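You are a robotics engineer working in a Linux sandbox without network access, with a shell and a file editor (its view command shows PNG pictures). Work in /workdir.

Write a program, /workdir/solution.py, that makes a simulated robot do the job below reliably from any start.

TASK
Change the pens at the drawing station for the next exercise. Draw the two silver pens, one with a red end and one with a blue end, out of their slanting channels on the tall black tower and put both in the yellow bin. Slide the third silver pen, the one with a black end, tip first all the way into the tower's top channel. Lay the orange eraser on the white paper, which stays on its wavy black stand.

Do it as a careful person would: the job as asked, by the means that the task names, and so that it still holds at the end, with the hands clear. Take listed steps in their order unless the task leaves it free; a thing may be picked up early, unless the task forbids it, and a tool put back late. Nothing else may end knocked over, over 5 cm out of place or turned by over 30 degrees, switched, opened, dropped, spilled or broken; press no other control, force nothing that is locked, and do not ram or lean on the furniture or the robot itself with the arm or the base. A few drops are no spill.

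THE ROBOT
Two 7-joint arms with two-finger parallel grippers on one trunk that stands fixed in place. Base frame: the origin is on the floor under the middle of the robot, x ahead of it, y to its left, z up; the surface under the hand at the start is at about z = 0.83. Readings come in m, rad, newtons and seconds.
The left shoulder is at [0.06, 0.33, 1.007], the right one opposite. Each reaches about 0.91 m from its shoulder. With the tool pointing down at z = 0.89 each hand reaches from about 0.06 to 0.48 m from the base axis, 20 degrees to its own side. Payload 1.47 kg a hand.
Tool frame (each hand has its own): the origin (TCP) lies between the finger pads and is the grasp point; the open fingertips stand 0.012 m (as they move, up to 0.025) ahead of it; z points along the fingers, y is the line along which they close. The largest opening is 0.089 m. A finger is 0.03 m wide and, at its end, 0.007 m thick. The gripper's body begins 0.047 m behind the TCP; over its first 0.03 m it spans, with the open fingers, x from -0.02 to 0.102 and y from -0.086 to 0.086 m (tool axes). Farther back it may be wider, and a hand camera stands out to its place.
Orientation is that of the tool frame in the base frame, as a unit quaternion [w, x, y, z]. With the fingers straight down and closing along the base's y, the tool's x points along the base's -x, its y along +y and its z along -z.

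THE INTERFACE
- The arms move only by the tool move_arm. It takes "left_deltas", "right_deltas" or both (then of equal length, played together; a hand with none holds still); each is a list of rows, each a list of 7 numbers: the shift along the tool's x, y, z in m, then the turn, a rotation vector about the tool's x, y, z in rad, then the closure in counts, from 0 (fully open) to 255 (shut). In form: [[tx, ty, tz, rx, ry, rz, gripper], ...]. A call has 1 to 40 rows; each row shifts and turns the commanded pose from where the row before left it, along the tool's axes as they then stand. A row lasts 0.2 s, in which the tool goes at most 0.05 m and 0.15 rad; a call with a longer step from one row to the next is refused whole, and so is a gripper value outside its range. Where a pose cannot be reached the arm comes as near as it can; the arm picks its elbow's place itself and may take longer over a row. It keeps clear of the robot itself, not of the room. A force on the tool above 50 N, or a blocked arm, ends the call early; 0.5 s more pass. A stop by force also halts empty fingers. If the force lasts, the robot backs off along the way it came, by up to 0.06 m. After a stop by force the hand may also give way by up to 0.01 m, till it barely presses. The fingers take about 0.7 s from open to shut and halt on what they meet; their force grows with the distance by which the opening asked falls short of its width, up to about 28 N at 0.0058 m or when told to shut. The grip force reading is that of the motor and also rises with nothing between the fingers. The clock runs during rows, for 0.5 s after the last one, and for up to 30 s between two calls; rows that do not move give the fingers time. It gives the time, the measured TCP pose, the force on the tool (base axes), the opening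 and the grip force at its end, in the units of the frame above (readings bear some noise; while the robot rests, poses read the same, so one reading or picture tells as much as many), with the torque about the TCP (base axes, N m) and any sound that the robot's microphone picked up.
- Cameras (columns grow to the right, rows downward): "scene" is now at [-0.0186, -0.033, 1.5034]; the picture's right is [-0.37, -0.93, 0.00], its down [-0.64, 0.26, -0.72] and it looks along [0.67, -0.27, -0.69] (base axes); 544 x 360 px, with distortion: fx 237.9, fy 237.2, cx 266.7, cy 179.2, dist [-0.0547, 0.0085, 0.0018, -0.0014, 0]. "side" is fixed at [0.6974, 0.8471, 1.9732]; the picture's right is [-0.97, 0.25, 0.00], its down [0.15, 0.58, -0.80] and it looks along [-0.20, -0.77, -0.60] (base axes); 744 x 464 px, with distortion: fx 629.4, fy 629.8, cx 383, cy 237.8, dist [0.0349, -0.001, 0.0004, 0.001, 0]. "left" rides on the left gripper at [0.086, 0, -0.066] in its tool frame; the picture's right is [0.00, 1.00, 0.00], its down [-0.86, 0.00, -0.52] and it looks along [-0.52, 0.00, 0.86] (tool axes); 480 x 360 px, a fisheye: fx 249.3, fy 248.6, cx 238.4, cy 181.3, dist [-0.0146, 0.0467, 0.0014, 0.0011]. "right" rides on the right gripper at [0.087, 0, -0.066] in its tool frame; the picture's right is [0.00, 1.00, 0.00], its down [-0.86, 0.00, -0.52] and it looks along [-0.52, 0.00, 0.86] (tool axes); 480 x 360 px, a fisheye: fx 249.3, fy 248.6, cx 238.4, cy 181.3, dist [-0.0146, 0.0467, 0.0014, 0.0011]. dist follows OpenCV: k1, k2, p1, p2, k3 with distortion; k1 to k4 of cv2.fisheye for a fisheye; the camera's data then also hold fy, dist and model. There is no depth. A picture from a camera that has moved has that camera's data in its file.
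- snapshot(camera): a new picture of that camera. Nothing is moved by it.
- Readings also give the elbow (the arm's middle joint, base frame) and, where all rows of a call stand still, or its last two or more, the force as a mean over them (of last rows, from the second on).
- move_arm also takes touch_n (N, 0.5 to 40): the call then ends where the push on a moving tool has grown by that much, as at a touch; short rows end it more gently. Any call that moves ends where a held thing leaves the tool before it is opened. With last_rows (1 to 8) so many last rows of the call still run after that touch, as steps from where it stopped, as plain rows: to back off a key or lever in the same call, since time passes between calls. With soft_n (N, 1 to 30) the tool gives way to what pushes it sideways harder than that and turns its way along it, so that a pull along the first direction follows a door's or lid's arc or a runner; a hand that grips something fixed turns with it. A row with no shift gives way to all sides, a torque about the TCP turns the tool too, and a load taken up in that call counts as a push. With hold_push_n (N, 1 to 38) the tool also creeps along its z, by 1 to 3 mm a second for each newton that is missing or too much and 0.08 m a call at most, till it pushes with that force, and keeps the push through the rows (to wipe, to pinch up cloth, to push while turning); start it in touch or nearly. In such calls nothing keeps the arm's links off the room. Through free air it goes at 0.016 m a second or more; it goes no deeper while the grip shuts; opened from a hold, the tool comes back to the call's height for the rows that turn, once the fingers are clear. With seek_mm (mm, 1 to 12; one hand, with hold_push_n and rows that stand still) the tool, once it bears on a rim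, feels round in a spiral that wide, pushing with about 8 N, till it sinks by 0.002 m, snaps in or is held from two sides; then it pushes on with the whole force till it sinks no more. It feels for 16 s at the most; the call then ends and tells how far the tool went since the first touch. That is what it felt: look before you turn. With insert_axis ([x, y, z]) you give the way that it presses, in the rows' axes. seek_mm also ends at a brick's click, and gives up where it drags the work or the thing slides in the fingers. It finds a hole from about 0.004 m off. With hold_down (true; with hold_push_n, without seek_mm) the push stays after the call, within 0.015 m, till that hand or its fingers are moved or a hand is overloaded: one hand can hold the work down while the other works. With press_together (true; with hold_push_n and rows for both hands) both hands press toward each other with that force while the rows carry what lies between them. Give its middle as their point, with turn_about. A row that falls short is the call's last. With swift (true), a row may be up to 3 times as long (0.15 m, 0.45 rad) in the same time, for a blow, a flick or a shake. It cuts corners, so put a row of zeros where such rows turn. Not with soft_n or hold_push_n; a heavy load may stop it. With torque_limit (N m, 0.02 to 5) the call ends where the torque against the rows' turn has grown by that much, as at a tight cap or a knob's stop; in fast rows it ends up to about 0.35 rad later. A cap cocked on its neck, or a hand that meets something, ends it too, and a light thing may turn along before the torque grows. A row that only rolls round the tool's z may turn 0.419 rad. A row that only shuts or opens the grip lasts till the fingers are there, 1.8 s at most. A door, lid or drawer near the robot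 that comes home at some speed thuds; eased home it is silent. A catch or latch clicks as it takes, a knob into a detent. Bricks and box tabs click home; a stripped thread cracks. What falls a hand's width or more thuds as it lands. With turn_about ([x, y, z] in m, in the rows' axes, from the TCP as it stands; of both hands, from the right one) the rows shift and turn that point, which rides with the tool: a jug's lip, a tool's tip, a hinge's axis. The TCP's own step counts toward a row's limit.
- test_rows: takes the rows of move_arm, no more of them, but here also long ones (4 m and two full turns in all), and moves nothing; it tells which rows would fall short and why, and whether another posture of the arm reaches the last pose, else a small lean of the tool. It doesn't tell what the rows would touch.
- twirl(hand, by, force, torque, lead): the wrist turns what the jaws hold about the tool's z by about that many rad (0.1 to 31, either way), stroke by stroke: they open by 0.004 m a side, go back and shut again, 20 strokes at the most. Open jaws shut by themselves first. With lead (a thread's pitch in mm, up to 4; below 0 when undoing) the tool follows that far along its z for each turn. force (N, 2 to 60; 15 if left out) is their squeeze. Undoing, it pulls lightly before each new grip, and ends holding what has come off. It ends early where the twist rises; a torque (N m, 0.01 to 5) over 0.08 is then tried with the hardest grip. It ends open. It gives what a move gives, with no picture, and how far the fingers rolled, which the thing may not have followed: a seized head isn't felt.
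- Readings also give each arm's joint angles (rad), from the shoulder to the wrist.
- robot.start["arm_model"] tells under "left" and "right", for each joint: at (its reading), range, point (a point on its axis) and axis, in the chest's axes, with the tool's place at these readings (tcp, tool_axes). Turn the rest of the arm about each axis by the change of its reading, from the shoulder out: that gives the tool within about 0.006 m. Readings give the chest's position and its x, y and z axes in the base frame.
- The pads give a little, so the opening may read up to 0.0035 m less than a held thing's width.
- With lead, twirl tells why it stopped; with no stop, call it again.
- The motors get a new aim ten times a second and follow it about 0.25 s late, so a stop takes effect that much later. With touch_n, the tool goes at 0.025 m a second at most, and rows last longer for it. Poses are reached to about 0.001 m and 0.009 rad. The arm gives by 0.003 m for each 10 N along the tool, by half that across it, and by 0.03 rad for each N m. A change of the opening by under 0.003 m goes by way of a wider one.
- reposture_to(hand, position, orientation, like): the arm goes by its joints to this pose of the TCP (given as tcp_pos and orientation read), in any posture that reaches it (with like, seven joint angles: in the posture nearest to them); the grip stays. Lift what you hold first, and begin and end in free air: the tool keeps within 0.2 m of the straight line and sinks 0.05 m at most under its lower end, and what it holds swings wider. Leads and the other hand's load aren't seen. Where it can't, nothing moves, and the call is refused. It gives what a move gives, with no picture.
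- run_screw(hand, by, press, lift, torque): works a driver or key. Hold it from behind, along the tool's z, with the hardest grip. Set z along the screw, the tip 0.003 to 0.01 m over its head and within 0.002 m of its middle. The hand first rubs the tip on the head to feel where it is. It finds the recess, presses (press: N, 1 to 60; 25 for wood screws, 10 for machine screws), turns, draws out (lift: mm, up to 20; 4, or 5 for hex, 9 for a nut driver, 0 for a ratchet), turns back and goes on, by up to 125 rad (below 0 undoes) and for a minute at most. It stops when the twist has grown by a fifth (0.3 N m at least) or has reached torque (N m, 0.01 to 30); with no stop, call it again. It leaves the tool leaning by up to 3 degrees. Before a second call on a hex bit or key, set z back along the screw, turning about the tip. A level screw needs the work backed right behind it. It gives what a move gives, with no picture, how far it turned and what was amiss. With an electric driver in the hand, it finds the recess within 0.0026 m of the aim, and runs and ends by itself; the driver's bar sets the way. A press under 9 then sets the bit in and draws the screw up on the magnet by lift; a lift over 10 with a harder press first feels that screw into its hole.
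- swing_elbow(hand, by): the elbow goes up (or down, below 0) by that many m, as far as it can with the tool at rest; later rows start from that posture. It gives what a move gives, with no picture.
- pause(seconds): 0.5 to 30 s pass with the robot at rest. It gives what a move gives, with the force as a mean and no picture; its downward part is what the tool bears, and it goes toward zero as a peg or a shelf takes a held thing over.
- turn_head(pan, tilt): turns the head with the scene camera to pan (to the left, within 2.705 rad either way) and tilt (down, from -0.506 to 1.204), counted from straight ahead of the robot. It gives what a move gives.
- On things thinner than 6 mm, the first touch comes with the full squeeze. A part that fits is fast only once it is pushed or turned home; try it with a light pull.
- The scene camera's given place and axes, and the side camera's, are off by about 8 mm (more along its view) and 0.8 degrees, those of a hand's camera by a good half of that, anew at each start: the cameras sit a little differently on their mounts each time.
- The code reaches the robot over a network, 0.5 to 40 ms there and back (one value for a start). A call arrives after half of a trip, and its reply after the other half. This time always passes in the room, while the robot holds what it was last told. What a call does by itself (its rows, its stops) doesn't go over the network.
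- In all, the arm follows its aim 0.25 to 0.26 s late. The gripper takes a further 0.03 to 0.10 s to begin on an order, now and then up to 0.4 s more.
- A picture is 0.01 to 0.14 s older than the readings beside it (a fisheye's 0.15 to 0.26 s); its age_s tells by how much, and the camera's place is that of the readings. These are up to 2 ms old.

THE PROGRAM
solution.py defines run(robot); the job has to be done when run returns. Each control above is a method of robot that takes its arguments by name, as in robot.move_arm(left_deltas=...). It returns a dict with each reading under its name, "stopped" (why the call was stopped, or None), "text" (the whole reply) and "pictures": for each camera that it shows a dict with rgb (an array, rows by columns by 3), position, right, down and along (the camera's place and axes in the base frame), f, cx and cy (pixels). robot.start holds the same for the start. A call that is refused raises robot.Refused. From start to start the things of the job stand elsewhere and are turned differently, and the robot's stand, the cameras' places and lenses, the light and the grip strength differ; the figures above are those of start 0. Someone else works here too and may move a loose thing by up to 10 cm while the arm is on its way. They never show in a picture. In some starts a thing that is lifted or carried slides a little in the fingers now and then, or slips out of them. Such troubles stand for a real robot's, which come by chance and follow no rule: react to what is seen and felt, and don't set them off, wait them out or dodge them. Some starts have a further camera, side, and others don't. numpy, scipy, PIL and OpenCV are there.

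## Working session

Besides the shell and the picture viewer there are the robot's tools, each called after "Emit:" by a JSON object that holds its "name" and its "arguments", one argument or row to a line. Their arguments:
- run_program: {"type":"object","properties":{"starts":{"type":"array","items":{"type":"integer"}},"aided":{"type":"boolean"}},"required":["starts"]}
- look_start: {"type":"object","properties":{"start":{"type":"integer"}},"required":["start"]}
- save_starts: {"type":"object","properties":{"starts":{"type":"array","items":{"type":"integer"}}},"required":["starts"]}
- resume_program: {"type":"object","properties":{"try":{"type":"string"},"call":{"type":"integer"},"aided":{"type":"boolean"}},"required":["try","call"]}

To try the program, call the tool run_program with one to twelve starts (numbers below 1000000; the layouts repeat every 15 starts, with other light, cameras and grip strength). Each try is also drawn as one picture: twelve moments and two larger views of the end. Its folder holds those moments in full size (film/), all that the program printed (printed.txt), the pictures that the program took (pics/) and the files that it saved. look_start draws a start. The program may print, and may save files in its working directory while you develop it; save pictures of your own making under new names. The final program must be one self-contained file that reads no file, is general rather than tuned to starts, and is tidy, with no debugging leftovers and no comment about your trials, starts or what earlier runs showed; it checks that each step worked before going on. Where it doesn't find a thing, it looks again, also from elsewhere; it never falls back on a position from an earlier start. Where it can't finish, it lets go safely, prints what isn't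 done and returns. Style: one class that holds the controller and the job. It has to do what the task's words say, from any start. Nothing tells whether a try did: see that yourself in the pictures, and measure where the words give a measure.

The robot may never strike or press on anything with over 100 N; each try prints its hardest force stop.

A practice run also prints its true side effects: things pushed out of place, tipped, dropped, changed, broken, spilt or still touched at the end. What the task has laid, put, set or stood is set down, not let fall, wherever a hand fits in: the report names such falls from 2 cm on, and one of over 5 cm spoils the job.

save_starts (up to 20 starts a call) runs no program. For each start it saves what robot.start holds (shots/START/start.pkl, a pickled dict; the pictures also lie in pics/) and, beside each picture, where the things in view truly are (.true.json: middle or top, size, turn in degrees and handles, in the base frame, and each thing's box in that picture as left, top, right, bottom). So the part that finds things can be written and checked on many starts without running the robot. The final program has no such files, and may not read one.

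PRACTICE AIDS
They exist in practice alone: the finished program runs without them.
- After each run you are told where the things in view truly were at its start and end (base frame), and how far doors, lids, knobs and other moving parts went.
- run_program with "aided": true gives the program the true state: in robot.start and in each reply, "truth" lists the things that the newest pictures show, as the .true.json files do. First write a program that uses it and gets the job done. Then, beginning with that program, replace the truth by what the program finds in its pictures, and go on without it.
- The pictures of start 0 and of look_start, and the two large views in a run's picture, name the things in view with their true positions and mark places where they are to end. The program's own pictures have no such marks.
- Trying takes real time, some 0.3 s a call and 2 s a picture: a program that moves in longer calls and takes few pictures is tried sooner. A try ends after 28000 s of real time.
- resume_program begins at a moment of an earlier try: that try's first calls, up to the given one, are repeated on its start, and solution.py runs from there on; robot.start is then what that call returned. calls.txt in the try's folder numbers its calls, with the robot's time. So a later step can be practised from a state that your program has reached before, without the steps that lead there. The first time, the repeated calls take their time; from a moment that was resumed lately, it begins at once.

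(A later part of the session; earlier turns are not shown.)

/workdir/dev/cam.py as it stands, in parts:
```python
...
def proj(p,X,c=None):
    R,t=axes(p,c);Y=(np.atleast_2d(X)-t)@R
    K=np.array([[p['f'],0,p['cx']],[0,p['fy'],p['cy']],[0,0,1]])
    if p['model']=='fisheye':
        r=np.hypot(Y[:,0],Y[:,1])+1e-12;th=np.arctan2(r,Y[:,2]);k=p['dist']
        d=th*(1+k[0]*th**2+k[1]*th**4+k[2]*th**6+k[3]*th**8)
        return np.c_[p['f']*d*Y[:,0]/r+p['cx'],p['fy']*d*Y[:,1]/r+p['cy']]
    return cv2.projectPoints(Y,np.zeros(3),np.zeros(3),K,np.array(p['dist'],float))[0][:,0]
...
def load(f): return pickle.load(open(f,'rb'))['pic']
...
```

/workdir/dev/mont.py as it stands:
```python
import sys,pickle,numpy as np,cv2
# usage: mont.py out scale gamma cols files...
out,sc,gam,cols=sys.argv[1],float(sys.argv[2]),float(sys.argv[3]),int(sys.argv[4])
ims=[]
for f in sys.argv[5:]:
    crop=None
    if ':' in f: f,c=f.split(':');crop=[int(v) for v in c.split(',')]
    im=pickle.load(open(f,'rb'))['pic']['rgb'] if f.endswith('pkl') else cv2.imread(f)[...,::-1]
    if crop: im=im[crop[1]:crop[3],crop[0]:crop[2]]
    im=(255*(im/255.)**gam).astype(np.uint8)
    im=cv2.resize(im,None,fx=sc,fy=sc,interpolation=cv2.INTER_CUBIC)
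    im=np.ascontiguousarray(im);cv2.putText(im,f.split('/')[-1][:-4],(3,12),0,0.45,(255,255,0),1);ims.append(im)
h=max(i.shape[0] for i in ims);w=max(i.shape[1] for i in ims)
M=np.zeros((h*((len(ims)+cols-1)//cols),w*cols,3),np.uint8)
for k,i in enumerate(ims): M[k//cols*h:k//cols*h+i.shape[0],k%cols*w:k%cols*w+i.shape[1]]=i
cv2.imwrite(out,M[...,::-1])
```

View /tmp/m.png

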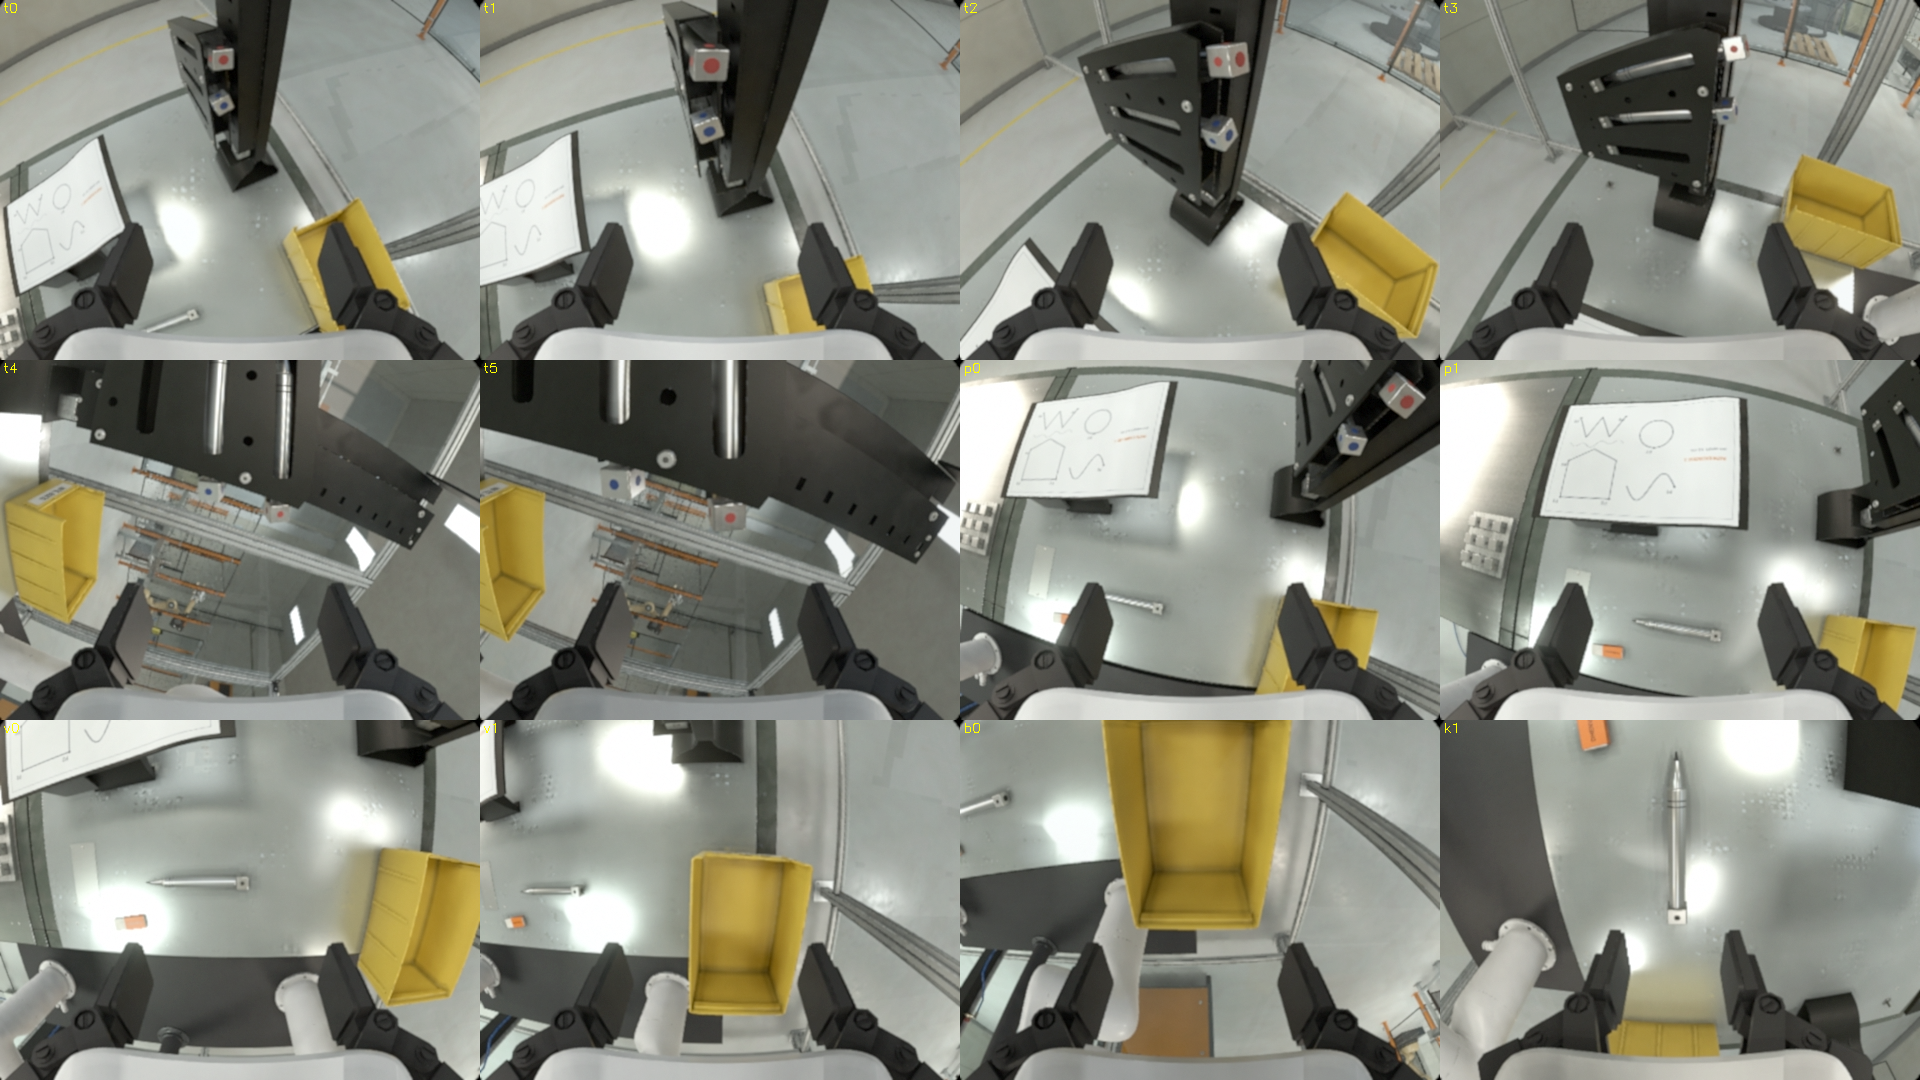

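```bash
cd /workdir; python3 dev/mont.py /tmp/m.png 0.8 0.9 5 runs/008_start{0,2,3,5,8,9,10,11,13,14}/t0.pkl runs/008_start{0,2,3,5,8,9,10,11,13,14}/t2.pkl; cut -c1-180 runs/008_start9/log.txt | sed -n 8,18p
```

```text
14.5 go  [ 0.598 -0.265  1.177] err [-0.5  0.1  0.9] 0.005 q [ 0.2 -0.1  0.2  1.9 -1.2  1.3  1.7] F [0.0, 0.3, 0.2] w 0.0889 elb [ 0.09 -0.31  1.3 ]   
15.3 elbow q [ 0.2 -0.1  0.2  1.9 -1.2  1.3  1.7] F [-1.0, -0.3, -0.1] w 0.0889 elb [ 0.09 -0.31  1.3 ]   
16.3 pic t2 q [ 0.2 -0.1  0.2  1.9 -1.2  1.3  1.7] F [-0.1, 0.4, 0.4] w 0.0889 elb [ 0.09 -0.31  1.3 ]   
17.9 go  [ 0.648 -0.195  1.177] err [-0.4  0.7 -0.3] 0.007 q [ 0.5  0.6  0.3  1.1 -1.3  1.9  1.8] F [0.8, 1.2, -0.7] w 0.0889 elb [ 0.23 -0.23  1.23]   
18.7 elbow q [ 0.5  0.6  0.3  1.1 -1.3  1.9  1.8] F [-0.1, 0.7, 0.2] w 0.0889 elb [ 0.23 -0.23  1.23]   
19.7 pic t3 q [ 0.5  0.6  0.3  1.1 -1.3  1.9  1.8] F [0.1, 0.5, 0.9] w 0.0889 elb [ 0.23 -0.23  1.23]   
22.4 go  [ 0.648 -0.225  1.177] err [-0.7 21.5 -0.7] 1.359 q [ 0.6  0.9  0.   0.3 -1.   2.1  0.8] F [-0.3, 0.1, -0.9] w 0.0889 elb [ 0.28 -0.19  1.14]   
23.3 elbow q [ 0.6  0.9  0.   0.4 -1.   2.   0.9] F [-0.4, -0.2, 1.2] w 0.0889 elb [ 0.28 -0.19  1.16]   
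24.3 pic t4 q [ 0.6  0.9  0.   0.4 -1.   2.   0.9] F [0.2, -0.2, -0.2] w 0.0889 elb [ 0.28 -0.19  1.16]   
25.2 go  [ 0.628 -0.305  1.217] err [ 17.5  98.7 -41.7] 1.327 q [ 0.6  0.9  0.   0.4 -1.   2.1  0.8] F [-0.8, -0.2, 0.4] w 0.0889 elb [ 0.28 -0.2   1.15]   
26.3 pic t5 q [ 0.6  0.9  0.   0.4 -1.   2.1  0.8] F [0.9, 0.5, -0.3] w 0.0889 elb [ 0.28 -0.2   1.15]   
```

View /tmp/m.png

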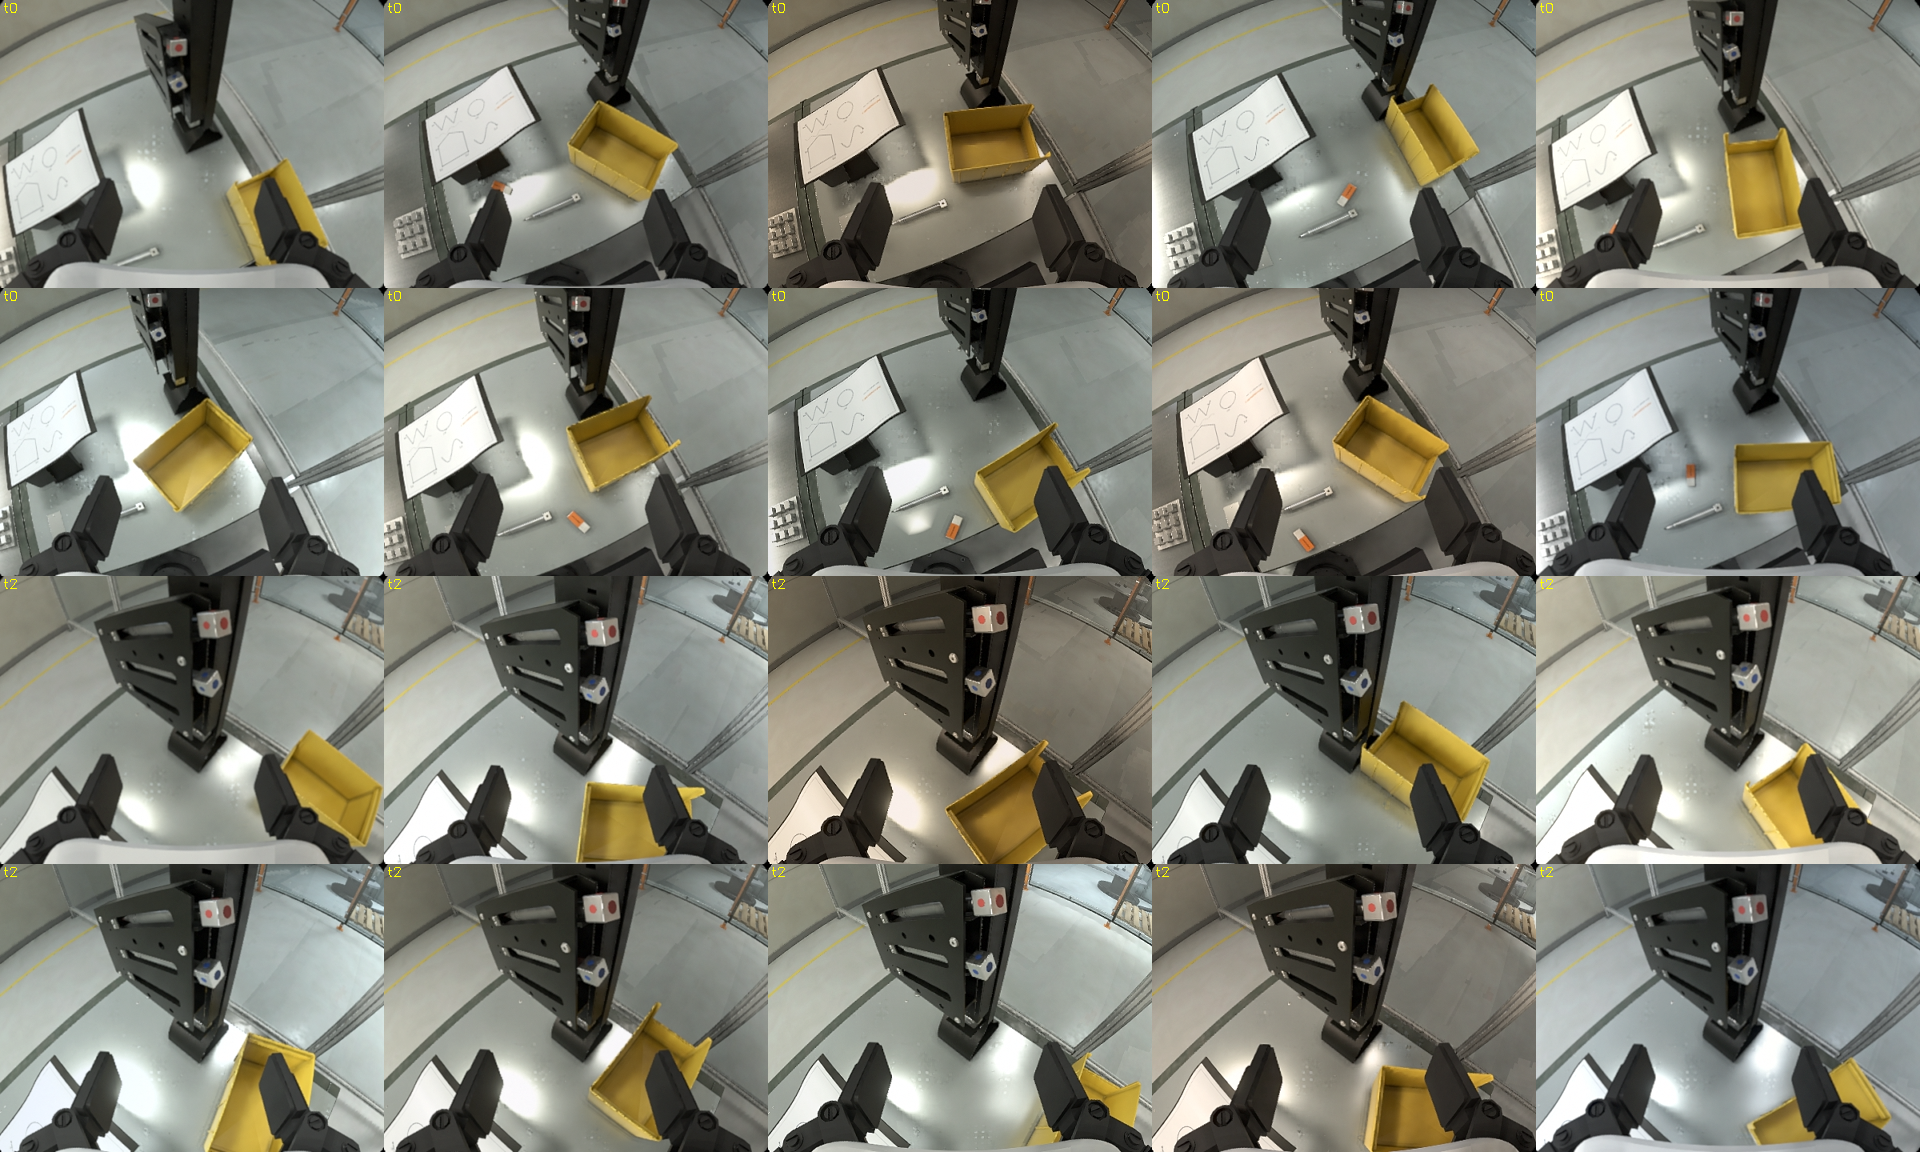

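```bash
cd /workdir; cat dev/kin.py; python3 - <<'E'
import pickle,numpy as np,json,glob
np.set_printoptions(precision=4,suppress=True,linewidth=160)
s=pickle.load(open('shots/0/start.pkl','rb'))
print(s.keys());m=s['arm_model']['right']
for k,v in m.items():
    if k=='joints':
        for j in v: print(j)
    else: print(k,v)
d=pickle.load(open('runs/008_start0/t2.pkl','rb'))
for t in d['truth']: print(t)
for k in range(15):
    T={}
    for f in glob.glob(f'shots/{k}/pics/*.true.json'):
        j=json.load(open(f));j=j if isinstance(j,list) else j.get('things',j)
        for t in j: T[t['name']]=t
    print(k,[ (n[:5],np.round(T[n]['centre'],3).tolist(),T[n].get('yaw')) for n in T if n[:3] in('red','par','era')])
E
```

```text
import numpy as np, pickle
from scipy.spatial.transform import Rotation as Rot
S=pickle.load(open('/workdir/shots/0/start.pkl','rb'))
CH=np.array([0,0,1.007])
def fk(hand,q,full=False):
    m=S['arm_model'][hand]
    R=np.eye(3);t=np.zeros(3);P=[];A=[]
    for i in range(7):
        a=np.array(m['axis'][i]);a/=np.linalg.norm(a);p=np.array(m['point'][i])
        P.append(R@p+t+CH);A.append(R@a)
        Ri=Rot.from_rotvec(a*(q[i]-m['at'][i])).as_matrix()
        t=R@(p-Ri@p)+t;R=R@Ri
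    pos=R@np.array(m['tcp'])+t+CH;Rt=R@np.array(m['tool_axes']).T
    return (pos,Rt,np.array(P),np.array(A)) if full else (pos,Rt)
def ik(hand,pos,R,q0,it=100):
    rng=np.array(S['arm_model'][hand]['range']);q=np.array(q0,float)
    for k in range(it):
        p,Rt,P,A=fk(hand,q,True)
        e=np.r_[pos-p,0.3*Rot.from_matrix(R@Rt.T).as_rotvec()]
        if np.linalg.norm(e)<2e-4: break
        J=np.vstack([np.cross(A,p-P).T,0.3*A.T])
        dq=J.T@np.linalg.solve(J@J.T+1e-3*np.eye(6),e)
        dq*=min(1,0.3/np.abs(dq).max())
        q=np.clip(q+dq,rng[:,0]+.02,rng[:,1]-.02)
    return q,np.linalg.norm(e)
def frame(z,x):
    z=np.array(z,float);z/=np.linalg.norm(z);x=np.array(x,float);x=x-z*(x@z);x/=np.linalg.norm(x)
    return np.c_[x,np.cross(z,x),z]
if __name__=='__main__':
    np.set_printoptions(precision=2,suppress=True,linewidth=150)
    rs=np.random.RandomState(0)
    for pos in [(0.55,-0.365,1.21),(0.38,-0.365,1.27),(0.65,-0.515,1.21)]:
      for th in [21,50]:
        for up in [-1,1]:
            t=np.radians(th);R=frame([np.cos(t),0,-np.sin(t)],[0,0,up])
            print(pos,th,'cam up' if up>0 else 'cam down')
            q,e=ik('right',np.array(pos),R,S['arm_model']['right']['at']);print('   near',q,round(e,4),fk('right',q,True)[2][3])
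            for k in range(3):
                q,e=ik('right',np.array(pos),R,rs.uniform(-2,2,7)*[1,.5,1,0,1,0,1]+[0,0,0,1,0,1,0])
                if e<1e-3: print('       ',q,fk('right',q,True)[2][3])
dict_keys(['stopped', 'text', 't', 'left_tcp_pos', 'left_orientation', 'left_wrist_force', 'left_wrist_torque', 'left_gripper_width', 'left_finger_force', 'left_joint angles', 'left_elbow', 'right_tcp_pos', 'right_orientation', 'right_wrist_force', 'right_wrist_torque', 'right_gripper_width', 'right_finger_force', 'right_joint angles', 'right_elbow', 'chest position', 'chest axes', 'head pan, tilt', 'pictures', 'arm_model'])
at [0.97023, -0.42516, -0.17802, 1.16431, -0.10402, 2.39285, -2.4096]
range [[-3.05433, 3.05433], [-2.02458, 2.05949], [-3.05433, 3.05433], [-0.05236, 3.15905], [-3.05433, 3.05433], [-1.65806, 3.10669], [-3.05433, 3.05433]]
point [[0.06, -0.33, 0.0], [0.06, -0.33, 0.0], [-0.0083, -0.4297, 0.2669], [0.026, -0.3961, 0.2882], [0.1632, -0.2848, 0.5917], [0.1632, -0.2848, 0.5917], [0.2196, -0.2338, 0.4948]]
axis [[0.0, 0.0, 1.0], [-0.825, 0.5652, 0.0], [-0.2331, -0.3403, 0.911], [-0.7208, 0.6893, 0.073], [0.5074, 0.4529, 0.733], [-0.6679, 0.7443, 0.0025], [-0.0011, 0.0024, -1.0]]
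slides [False, False, False, False, False, False, False]
tcp [0.2195, -0.2335, 0.345]
tool_axes [[-1.0, 0.0006, 0.0011], [0.0006, 1.0, 0.0024], [-0.0011, 0.0024, -1.0]]
{'name': 'red plotting pen', 'centre': [0.625, -0.365, 1.187], 'size': [0.02, 0.02, 0.165], 'yaw': -29.0, 'tilt': 69, 'foot_top_z': [1.146, 1.228]}
{'name': 'parts bin', 'centre': [0.296, -0.487, 0.892], 'size': [0.15, 0.235, 0.125], 'yaw': 87.0, 'tilt': 0, 'foot_top_z': [0.83, 0.955], 'handles': [[0.41, -0.493, 0.895]]}
{'name': 'blue plotting pen', 'centre': [0.627, -0.362, 1.129], 'size': [0.02, 0.02, 0.165], 'yaw': 35.0, 'tilt': 74, 'foot_top_z': [1.094, 1.163]}
{'name': 'black plotting pen', 'centre': [0.35, -0.112, 0.839], 'size': [0.02, 0.02, 0.165], 'yaw': 90.0, 'tilt': 89, 'foot_top_z': [0.827, 0.85]}
{'name': 'top pen channel', 'top': [0.691, -0.363, 1.162], 'size': [0.02, 0.021], 'yaw': 0.0}
{'name': 'eraser', 'centre': [0.279, 0.008, 0.836], 'size': [0.062, 0.022, 0.012], 'yaw': 97.0, 'tilt': 0, 'foot_top_z': [0.83, 0.842]}
{'name': 'white paper', 'centre': [0.613, -0.01, 0.969], 'corners': [[0.496, 0.128, 0.958], [0.519, -0.163, 0.994], [0.729, -0.147, 0.994], [0.706, 0.145, 0.958]], 'top_z': 0.994}
{'name': 'aluminium cube', 'centre': [0.586, -0.402, 0.971], 'size': [0.025, 0.025, 0.025], 'yaw': 90.0, 'tilt': 0, 'foot_top_z': [0.958, 0.983]}
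{'name': 'reference pin', 'centre': [0.664, -0.165, 1.459], 'handles': [[0.664, -0.165, 1.513]], 'moves': 'slides', 'axis': [0.0, 0.0, -1.0], 'now': 0.0, 'shut_open': [0.0, 0.035]}
{'name': 'aluminium cube', 'centre': [0.389, 0.347, 0.85], 'size': [0.025, 0.025, 0.025], 'yaw': 91.0, 'tilt': 0, 'foot_top_z': [0.838, 0.863]}
{'name': 'aluminium cube', 'centre': [0.389, 0.305, 0.85], 'size': [0.025, 0.025, 0.025], 'yaw': 90.0, 'tilt': 0, 'foot_top_z': [0.838, 0.863]}
{'name': 'aluminium cube', 'centre': [0.389, 0.389, 0.85], 'size': [0.025, 0.025, 0.025], 'yaw': 89.0, 'tilt': 0, 'foot_top_z': [0.838, 0.863]}
{'name': 'aluminium cube', 'centre': [0.431, 0.347, 0.85], 'size': [0.025, 0.025, 0.025], 'yaw': 91.0, 'tilt': 0, 'foot_top_z': [0.838, 0.863]}
{'name': 'aluminium cube', 'centre': [0.431, 0.305, 0.85], 'size': [0.025, 0.025, 0.025], 'yaw': 89.0, 'tilt': 0, 'foot_top_z': [0.838, 0.863]}
{'name': 'aluminium cube', 'centre': [0.431, 0.389, 0.85], 'size': [0.025, 0.025, 0.025], 'yaw': 89.0, 'tilt': 0, 'foot_top_z': [0.838, 0.863]}
{'name': 'aluminium cube', 'centre': [0.473, 0.347, 0.85], 'size': [0.025, 0.025, 0.025], 'yaw': 90.0, 'tilt': 0, 'foot_top_z': [0.838, 0.863]}
0 [('red p', [0.625, -0.365, 1.187], -29.0), ('parts', [0.296, -0.487, 0.892], 87.0), ('erase', [0.279, 0.008, 0.836], 97.0)]
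1 [('red p', [0.675, -0.415, 1.187], -29.0), ('parts', [0.378, -0.479, 0.892], 134.0), ('erase', [0.312, -0.216, 0.836], -43.0)]
2 [('red p', [0.725, -0.515, 1.187], -29.0), ('parts', [0.495, -0.486, 0.892], -57.0), ('erase', [0.558, -0.156, 0.836], -134.0)]
3 [('red p', [0.725, -0.465, 1.187], -29.0), ('parts', [0.53, -0.462, 0.892], -16.0), ('erase', [0.434, -0.072, 0.836], -174.0)]
4 [('red p', [0.675, -0.465, 1.187], -29.0), ('parts', [0.416, -0.498, 0.892], 104.0), ('erase', [0.317, -0.104, 0.836], 115.0)]
5 [('red p', [0.675, -0.515, 1.187], -29.0), ('parts', [0.489, -0.614, 0.892], 88.0), ('erase', [0.451, -0.343, 0.836], 121.0)]
6 [('red p', [0.725, -0.465, 1.187], -29.0), ('parts', [0.447, -0.514, 0.892], 98.0), ('erase', [0.385, -0.088, 0.836], 41.0)]
7 [('red p', [0.725, -0.465, 1.187], -29.0), ('parts', [0.422, -0.564, 0.892], 100.0), ('erase', [0.371, -0.301, 0.836], -41.0)]
8 [('red p', [0.675, -0.415, 1.187], -29.0), ('parts', [0.432, -0.412, 0.892], 72.0), ('erase', [0.482, -0.009, 0.836], -54.0)]
9 [('red p', [0.725, -0.365, 1.187], -29.0), ('parts', [0.502, -0.361, 0.892], -161.0), ('erase', [0.374, -0.001, 0.836], -50.0)]
10 [('red p', [0.675, -0.415, 1.187], -29.0), ('parts', [0.48, -0.477, 0.892], -1.0), ('erase', [0.354, -0.301, 0.836], -159.0)]
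11 [('red p', [0.725, -0.465, 1.187], -29.0), ('parts', [0.38, -0.484, 0.892], 6.0), ('erase', [0.353, -0.269, 0.836], -47.0)]
12 [('red p', [0.725, -0.515, 1.187], -29.0), ('parts', [0.516, -0.507, 0.892], 179.0), ('erase', [0.354, -0.25, 0.836], 111.0)]
13 [('red p', [0.725, -0.465, 1.187], -29.0), ('parts', [0.466, -0.46, 0.892], -60.0), ('erase', [0.359, -0.175, 0.836], 14.0)]
14 [('red p', [0.675, -0.465, 1.187], -29.0), ('parts', [0.389, -0.455, 0.892], 157.0), ('erase', [0.509, -0.254, 0.836], 160.0)]
```

```bash
cd /workdir; python3 dev/mont.py /tmp/m.png 1.6 0.8 10 $(for v in t1:170,20,290,170 t2:190,20,310,170 t3:220,15,340,165 t4:190,90,310,240 t5:125,80,285,200; do for s in 0 2 3 5 8 9 10 11 13 14; do echo runs/008_start$s/${v%%:*}.pkl:${v##*:}; done; done | head -40)
```

```text
(no output)
```

View /tmp/m.png

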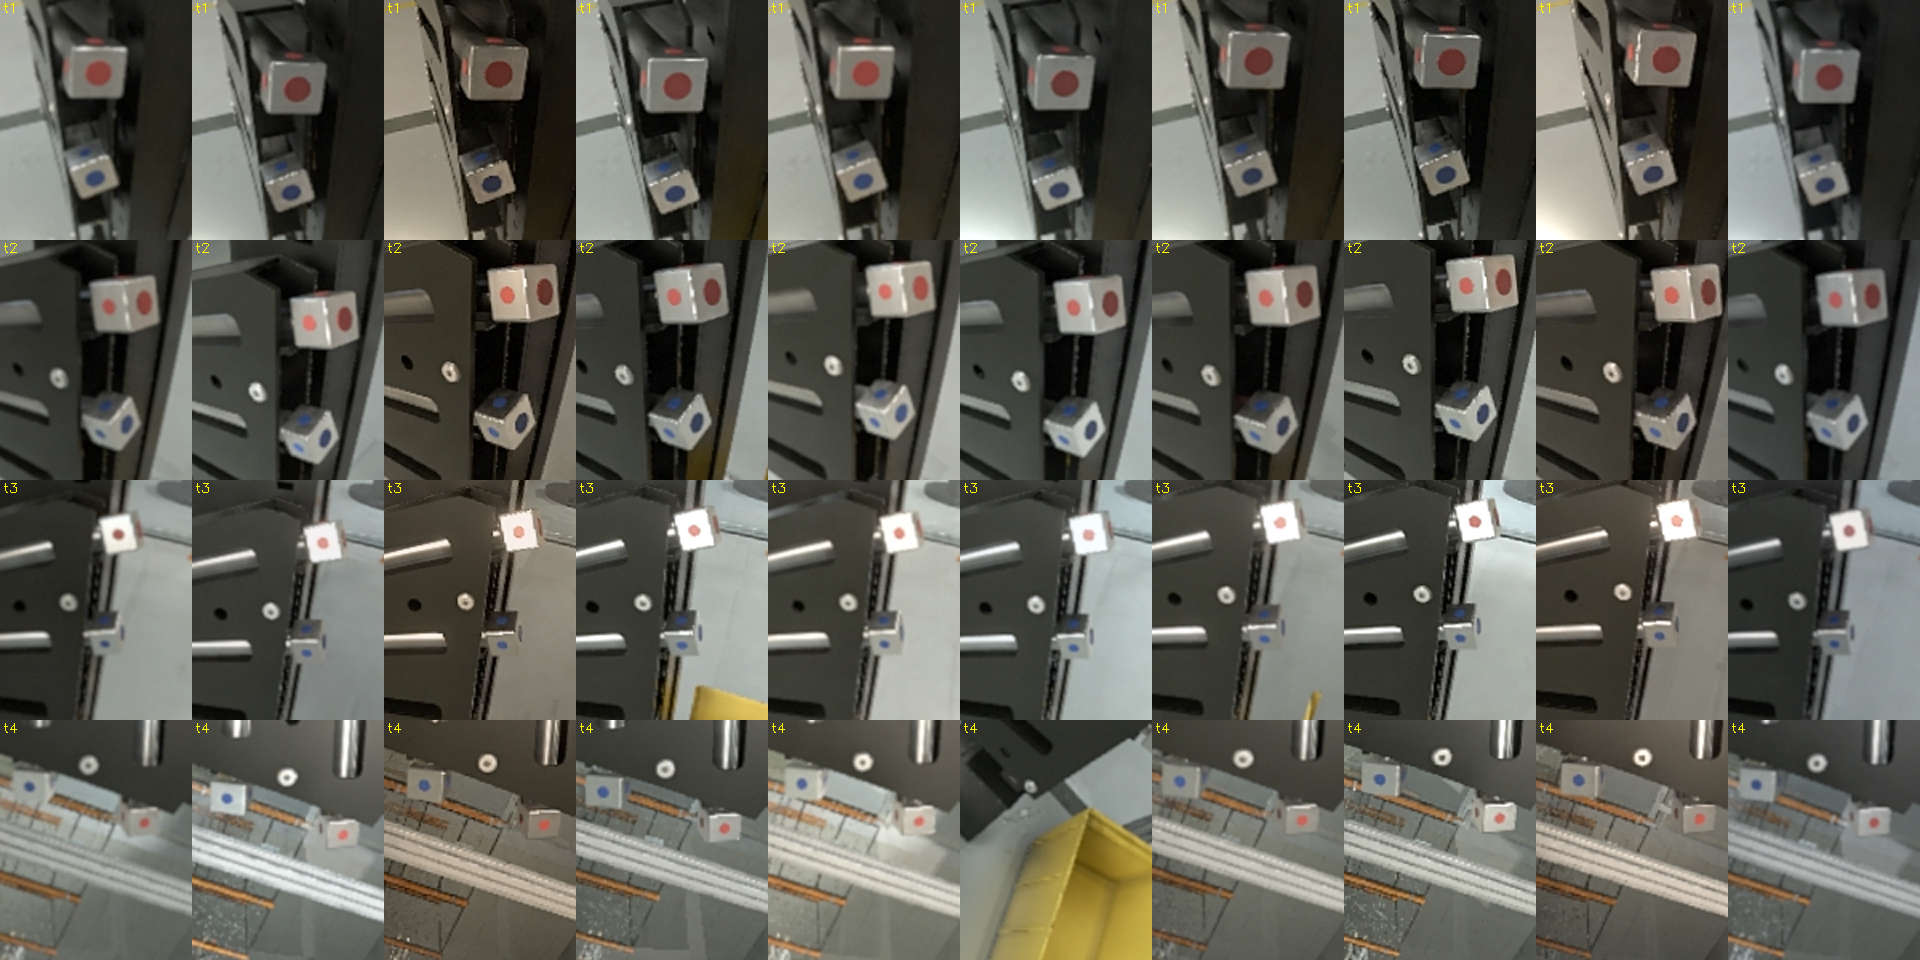

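```bash
cd /workdir/dev; cat > ba0.py <<'E'
from cam import *
import sys
OFF={0:(0,0),2:(.1,-.15),3:(.1,-.1),5:(.05,-.15),8:(.05,-.05),9:(.1,0),10:(.05,-.05),11:(.1,-.1),13:(.1,-.1),14:(.05,-.1)}
def wb(p):
    im=p['rgb'].astype(np.float32);g=im.mean(2);ok=(g>40)&(g<235)
    k=np.median(im[ok]/g[ok][:,None],axis=0);return im/k
def tint(im,c):
    r,g,b=np.moveaxis(im,2,0);s=r+g+b+60
    if c=='red': return (r-g-np.abs(g-b))/s
    if c=='blue': return (b-np.maximum(r,g))/s
def blobs(m,th,amin=4,amax=900):
    m=cv2.GaussianBlur(m,(0,0),0.7)
    n,lab,st,cen=cv2.connectedComponentsWithStats((m>th).astype(np.uint8));out=[]
    for i in range(1,n):
        if not amin<=st[i,4]<=amax: continue
        ys,xs=np.nonzero(lab==i);v=m[ys,xs];w=np.clip(v/v.max()-0.35,0,0.3)
        out.append((xs@w/w.sum(),ys@w/w.sum(),w.sum()/0.3,v.max()))
    return np.array(out).reshape(-1,4)
if __name__=='__main__':
  for s in OFF:
    for v in ['t0','t1','t2','t3','t5']:
        p=load(f'../runs/008_start{s}/{v}.pkl');im=wb(p)
        print(s,v,*[c+str([tuple(np.round(b,[0,0,0,2][k]).item() for k,b in enumerate(B)) for B in blobs(tint(im,c),th)][:5]) for c,th in(('red',0.07),('blue',0.04))])
E
python3 ba0.py | sed 's/\.0,/,/g' | head -30
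```

```text
0 t0 red[(220, 47, 22, 0.14), (223, 59, 59, 0.25), (210, 58, 15, 0.11)] blue[(217, 95, 16, 0.11), (223, 105, 24, 0.15)]
0 t1 red[(229, 45, 41, 0.2), (211, 61, 27, 0.12), (231, 65, 187, 0.26)] blue[(223, 115, 25, 0.16), (229, 131, 64, 0.16)]
0 t2 red[(266, 42, 15, 0.12), (280, 59, 98, 0.24), (258, 61, 48, 0.26)] blue[(256, 123, 30, 0.17), (269, 135, 42, 0.13), (252, 141, 17, 0.09)]
0 t3 red[(307, 46, 10, 0.08), (293, 49, 24, 0.18)] blue[(285, 102, 25, 0.15), (285, 117, 15, 0.13)]
0 t5 red[(250, 158, 69, 0.26)] blue[(158, 120, 26, 0.07), (134, 124, 53, 0.18)]
2 t0 red[(289, 1, 8, 0.16), (299, 1, 19, 0.2), (142, 232, 99, 0.1)] blue[(286, 31, 14, 0.1), (290, 39, 14, 0.1)]
2 t1 red[(233, 54, 41, 0.18), (214, 70, 31, 0.14), (235, 75, 191, 0.24), (75, 302, 138, 0.11)] blue[(225, 124, 28, 0.17), (231, 140, 66, 0.13)]
2 t2 red[(270, 53, 30, 0.13), (285, 69, 102, 0.23), (263, 72, 57, 0.26)] blue[(260, 132, 33, 0.21), (273, 144, 45, 0.12), (256, 149, 21, 0.15)]
2 t3 red[(301, 54, 33, 0.14)] blue[(291, 108, 20, 0.16), (291, 123, 18, 0.17)]
2 t5 red[(259, 173, 78, 0.27)] blue[(163, 134, 36, 0.17), (138, 138, 68, 0.22)]
3 t0 red[(273, 0, 7, 0.13)] blue[(262, 31, 7, 0.08), (267, 38, 13, 0.1)]
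3 t1 red[(239, 45, 39, 0.17), (220, 61, 29, 0.15), (241, 66, 216, 0.22)] blue[(230, 118, 34, 0.18), (237, 135, 72, 0.11)]
3 t2 red[(275, 35, 18, 0.12), (290, 52, 117, 0.21), (266, 54, 68, 0.24)] blue[(262, 121, 41, 0.2), (275, 134, 49, 0.1), (258, 140, 22, 0.16)]
3 t3 red[(304, 47, 23, 0.1)] blue[(308, 53, 5, 0.04), (293, 102, 24, 0.17), (293, 118, 21, 0.17)]
3 t5 red[(261, 167, 96, 0.29)] blue[(141, 20, 159, 0.05), (264, 33, 254, 0.05), (160, 124, 49, 0.18), (133, 128, 84, 0.2), (362, 190, 525, 0.05)]
5 t0 red[(309, 8, 15, 0.17), (320, 10, 28, 0.22), (246, 239, 156, 0.11)] blue[(303, 42, 14, 0.11), (308, 50, 17, 0.12), (299, 51, 6, 0.06)]
5 t1 red[(231, 52, 39, 0.18), (212, 68, 33, 0.14), (233, 73, 219, 0.24), (173, 322, 201, 0.11)] blue[(225, 124, 34, 0.19), (231, 141, 74, 0.14)]
5 t2 red[(259, 35, 21, 0.13), (275, 52, 125, 0.22), (251, 55, 63, 0.26)] blue[(251, 122, 38, 0.2), (265, 134, 55, 0.11), (248, 140, 22, 0.14)]
5 t3 red[(307, 42, 7, 0.08), (293, 46, 32, 0.14), (320, 350, 270, 0.12)] blue[(285, 102, 27, 0.17), (297, 110, 5, 0.05), (286, 118, 20, 0.17)]
5 t5 red[(254, 165, 92, 0.27)] blue[(150, 125, 48, 0.17), (124, 130, 79, 0.2)]
8 t0 red[(251, 23, 43, 0.25), (239, 22, 14, 0.14), (96, 287, 32, 0.08)] blue[(241, 59, 6, 0.06), (247, 67, 22, 0.16)]
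8 t1 red[(228, 45, 44, 0.19), (210, 61, 27, 0.11), (231, 65, 204, 0.26)] blue[(222, 116, 27, 0.17), (229, 133, 73, 0.17)]
8 t2 red[(271, 33, 12, 0.09), (285, 49, 101, 0.25), (263, 52, 53, 0.25)] blue[(260, 116, 29, 0.18), (273, 128, 48, 0.16), (256, 134, 21, 0.14)]
8 t3 red[(314, 45, 6, 0.07), (302, 48, 28, 0.16)] blue[(292, 102, 23, 0.17), (292, 117, 17, 0.15)]
8 t5 red[(260, 154, 81, 0.26)] blue[(162, 114, 39, 0.1), (137, 118, 67, 0.2)]
9 t0 red[(193, 15, 36, 0.22)] blue[(198, 57, 20, 0.12)]
9 t1 red[(233, 50, 39, 0.17), (214, 67, 29, 0.15), (235, 72, 205, 0.22)] blue[(225, 122, 33, 0.17), (232, 139, 68, 0.11)]
9 t2 red[(269, 42, 18, 0.1), (284, 59, 112, 0.2), (260, 62, 57, 0.25)] blue[(258, 126, 37, 0.19), (271, 138, 47, 0.1), (254, 144, 20, 0.12)]
9 t3 red[(300, 49, 25, 0.13)] blue[(290, 104, 27, 0.17), (290, 119, 19, 0.16)]
9 t5 red[(386, 68, 52, 0.22)] blue[(325, 93, 24, 0.18), (314, 106, 19, 0.16)]
```

```bash
cd /workdir/dev; cat > ba1.py <<'E'
from ba0 import *
from scipy import ndimage
def studs(p):
    g=p['rgb'].astype(np.float32).mean(2);g=cv2.resize(g,None,fx=2,fy=2,interpolation=cv2.INTER_CUBIC)
    base=cv2.morphologyEx(g,cv2.MORPH_OPEN,np.ones((15,15)));out=[]
    base=cv2.morphologyEx(cv2.GaussianBlur(g,(0,0),1),cv2.MORPH_OPEN,cv2.getStructuringElement(cv2.MORPH_ELLIPSE,(45,45)))
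    m=ndimage.binary_fill_holes((g>base+45)&(base<110))
    n,lab,st,cen=cv2.connectedComponentsWithStats(m.astype(np.uint8))
    for i in range(1,n):
        w,h,a=st[i,2:5]
        if 25<a<1500 and a>0.55*w*h and max(w,h)<2.2*min(w,h): out.append((*((cen[i]-0.5)/2),a/4))
    return np.array(out).reshape(-1,3)
M0=np.array([[.548,-.364,1.2166],[.548,-.361,1.152],[.581,-.349,1.170],[.743,-.349,1.152],[.578,-.349,1.038],[.738,-.349,1.038]])
VS=['t1','t2','t3','t4','t5']
D={s:{v:load(f'../runs/008_start{s}/{v}.pkl') for v in VS if not(s==9 and v in('t4','t5'))} for s in OFF}
obs=[];ST={}
for s in OFF:
    for v,p in D[s].items():
        ST[s,v]=studs(p)
        if v in('t1','t2'):
            im=wb(p)
            for j,(c,th) in enumerate((('red',0.07),('blue',0.04))):
                B=blobs(tint(im,c),th);q=proj(p,M0[j]+[*OFF[s],0])[0];B=B[np.linalg.norm(B[:,:2]-q,axis=1)<40]
                obs.append((s,v,j,B[B[:,2].argmax(),:2]))
S=list(OFF);dots=list(obs)
def unpack(x): return x[:18].reshape(6,3),{s:x[18+6*i:24+6*i] for i,s in enumerate(S)}
def res(x):
    M,C=unpack(x);r=[proj(D[s][v],M[j]+[*OFF[s],0],C[s])[0]-q for s,v,j,q in obs]
    return np.r_[np.ravel(r)/0.3,(M-M0).ravel()/0.01,(x[18:].reshape(-1,6)/[.003,.003,.005,.008,.008,.008]).ravel()]
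x=np.r_[M0.ravel(),np.zeros(6*len(S))]
for gate in(0,12,6,3):
    M,C=unpack(x);obs=list(dots)
    for s in S:
        for v,p in D[s].items():
            if v=='t1' or not gate: continue
            for j in range(2,6):
                q=proj(p,M[j]+[*OFF[s],0],C[s])[0];B=ST[s,v];d=np.linalg.norm(B[:,:2]-q,axis=1)
                if len(d) and d.min()<gate: obs.append((s,v,j,B[d.argmin(),:2]))
    x=least_squares(res,x,loss='soft_l1',x_scale=0.001).x
    M,C=unpack(x);r=res(x)[:2*len(obs)].reshape(-1,2)*0.3
    print(gate,len(obs),np.median(np.abs(r)),np.abs(r).max())
print(M);print(np.array([C[s] for s in S])*[1e3,1e3,1e3,57.3,57.3,57.3])
for v in VS:
    for j in range(6):
        k=[i for i,o in enumerate(obs) if o[1]==v and o[2]==j]
        if k: print(v,j,len(k),r[k].mean(0).round(2),r[k].std(0).round(2))
pickle.dump((M,C,obs),open('ba1.pkl','wb'))
E
time python3 ba1.py
```

```text
0 40 0.11284586601006197 0.5538285968520427
12 141 0.1575685545026495 2.043919064136105
6 141 0.1575685545026495 2.043919064136105
3 141 0.1575685545026495 2.043919064136105
[[ 0.5484 -0.3643  1.2164]
 [ 0.5479 -0.3611  1.1515]
 [ 0.5794 -0.3484  1.1719]
 [ 0.7386 -0.3485  1.1537]
 [ 0.578  -0.3484  1.0404]
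 [ 0.7334 -0.3438  1.0441]]
[[ 1.881   1.6679 -7.456   0.0561  0.1378  0.0698]
 [-1.6345 -6.7652 -5.2718 -0.1417 -0.2421 -0.0451]
 [-2.1887 -0.4185  1.7068  0.1891 -0.388  -0.6123]
 [ 2.1256 -1.4648  0.4915 -0.0782 -0.1221  0.8001]
 [-1.5932  2.2784 -3.6137  0.2238  0.0544  0.2133]
 [ 0.6866 -2.9753 -0.6922 -0.1202 -0.1734 -0.2514]
 [-0.1556 -3.0236  4.2538 -0.8024  0.0114 -0.0878]
 [-2.614   5.0754  1.9614  0.3223  0.0504  0.3067]
 [-7.9444  2.2545  3.2437  0.0122  0.3996  0.2482]
 [ 1.5412  1.9153 -3.4279 -0.0778 -0.0592 -0.2883]]
t1 0 10 [-0.07 -0.05] [0.45 0.16]
t1 1 10 [-0.03 -0.02] [0.41 0.18]
t2 0 10 [0.03 0.07] [0.25 0.24]
t2 1 10 [0.   0.07] [0.15 0.36]
t2 2 10 [ 0.02 -0.03] [0.3  0.25]
t2 3 10 [0.02 0.01] [0.19 0.18]
t2 4 10 [-0.04 -0.21] [0.13 0.13]
t2 5 5 [-0.19 -0.44] [0.39 0.16]
t3 2 10 [-0.01  0.04] [0.35 0.15]
t3 3 10 [-0.02 -0.03] [0.29 0.11]
t3 4 10 [0.07 0.11] [0.27 0.11]
t3 5 9 [0.13 0.2 ] [0.27 0.22]
t4 2 9 [0.25 0.15] [0.83 0.44]
t4 4 9 [-0.04  0.03] [0.09 0.42]
t5 2 9 [-0.03 -0.04] [0.34 0.14]
real	0m46.768s
user	0m50.027s
sys	0m0.508s
```

```bash
cd /workdir/dev; cat > ba2.py <<'E'
from ba0 import *
M,C,obs=pickle.load(open('ba1.pkl','rb'))
VS=['t1','t2','t3','t4','t5']
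D={s:{v:load(f'../runs/008_start{s}/{v}.pkl') for v in VS} for s in OFF}
print({k:v for k,v in D[0]['t1'].items() if k!='rgb'})
L=M-M[0]
for use in(['t1','t2'],['t1','t2','t3'],['t1','t2','t5'],['t1','t2','t4'],['t1','t2','t3','t5'],VS):
  E=[]
  for s in OFF:
    if s==9 and ('t5' in use or 't4' in use): continue
    O=[o for o in obs if o[0]==s and o[1] in use and o[2]<5]
    def res(x):
        X=L@Rot.from_euler('z',x[9]).as_matrix().T+x[6:9]
        r=[proj(D[s][v],X[j],x[:6])[0]-q for _,v,j,q in O]
        return np.r_[np.ravel(r)/0.35,x[:6]/[.004,.004,.005,.006,.006,.006],x[9]/0.2]
    T=M[0]+[*OFF[s],0];x=least_squares(res,np.r_[np.zeros(6),T+0.005,0],x_scale=0.001).x
    E.append(np.r_[(x[6:9]-T)*1e3,x[9]*57.3,(x[:3]-C[s][:3])*1e3])
  print(use,'rms',np.sqrt((np.array(E)**2).mean(0)).round(2),'max',np.abs(E).max(0).round(2))
E
time python3 ba2.py
```

```text
{'position': array([ 0.4425, -0.3378,  1.3032]), 'right': array([-0.2587, -0.966 , -0.0007]), 'down': array([-0.8835,  0.2369, -0.4043]), 'along': array([ 0.3906, -0.1039, -0.9147]), 'f': 249.3, 'cx': 238.4, 'cy': 181.3, 'fy': 248.6, 'dist': array([-0.0146,  0.0467,  0.0014,  0.0011]), 'model': 'fisheye', 'age_s': 0.188}
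['t1', 't2'] rms [0.95 0.97 3.35 0.32 1.12 2.33 2.57] max [2.08 2.5  8.01 0.56 2.   5.86 5.84]
['t1', 't2', 't3'] rms [0.84 0.79 2.33 0.25 0.98 1.87 1.77] max [1.79 1.53 4.22 0.4  1.75 4.16 3.27]
['t1', 't2', 't5'] rms [0.68 0.58 0.22 0.27 0.7  1.2  0.72] max [1.01 1.2  0.37 0.57 1.47 2.08 1.32]
['t1', 't2', 't4'] rms [0.64 0.64 0.21 0.14 0.77 1.21 0.72] max [1.07 1.05 0.39 0.25 1.64 2.25 1.12]
['t1', 't2', 't3', 't5'] rms [0.7  0.59 0.2  0.19 0.54 1.31 0.8 ] max [1.1  1.24 0.38 0.41 1.28 2.18 1.5 ]
['t1', 't2', 't3', 't4', 't5'] rms [0.67 0.6  0.17 0.09 0.41 1.24 0.74] max [1.18 1.29 0.3  0.23 0.7  2.21 1.42]
real	0m5.199s
user	0m5.207s
sys	0m0.156s
```

```bash
cd /workdir/dev; cat > bin0.py <<'E'
from ba0 import *
M,C,obs=pickle.load(open('ba1.pkl','rb'))
def truth(s,v,n):
    for t in pickle.load(open(f'../runs/008_start{s}/{v}.pkl','rb'))['truth']:
        if t['name'].startswith(n): return t
if __name__=='__main__':
  ims=[]
  for s,v in[(0,'v0'),(3,'v1'),(9,'v1'),(13,'v0'),(10,'v1'),(2,'v1')]:
    p=load(f'../runs/008_start{s}/{v}.pkl');t=truth(s,v,'parts');c=np.array(t['centre']);c[2]=0.83
    a=np.radians(t['yaw']-90);R=Rot.from_euler('z',a).as_matrix()
    V=np.array([[x,y,z] for x in(-.1175,.1175) for y in(-.075,.075) for z in(0,.125)])
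    q=proj(p,V@R.T+c,C[s]);m=q.mean(0).astype(int);x0,y0=max(0,min(m[0]-130,220)),max(0,min(m[1]-110,140))
    im=cv2.resize(p['rgb'][y0:y0+220,x0:x0+260],None,fx=2.4,fy=2.4,interpolation=cv2.INTER_CUBIC)
    for k,u in enumerate(q): cv2.circle(im,tuple(((u-[x0,y0]+.5)*2.4).astype(int)),3,(255,0,0) if k>=4 else(0,0,255),-1)
    ims.append(im)
  cv2.imwrite('/tmp/m.png',np.vstack([np.hstack(ims[:3]),np.hstack(ims[3:])])[...,::-1])
E
python3 bin0.py
```

```text
(no output)
```

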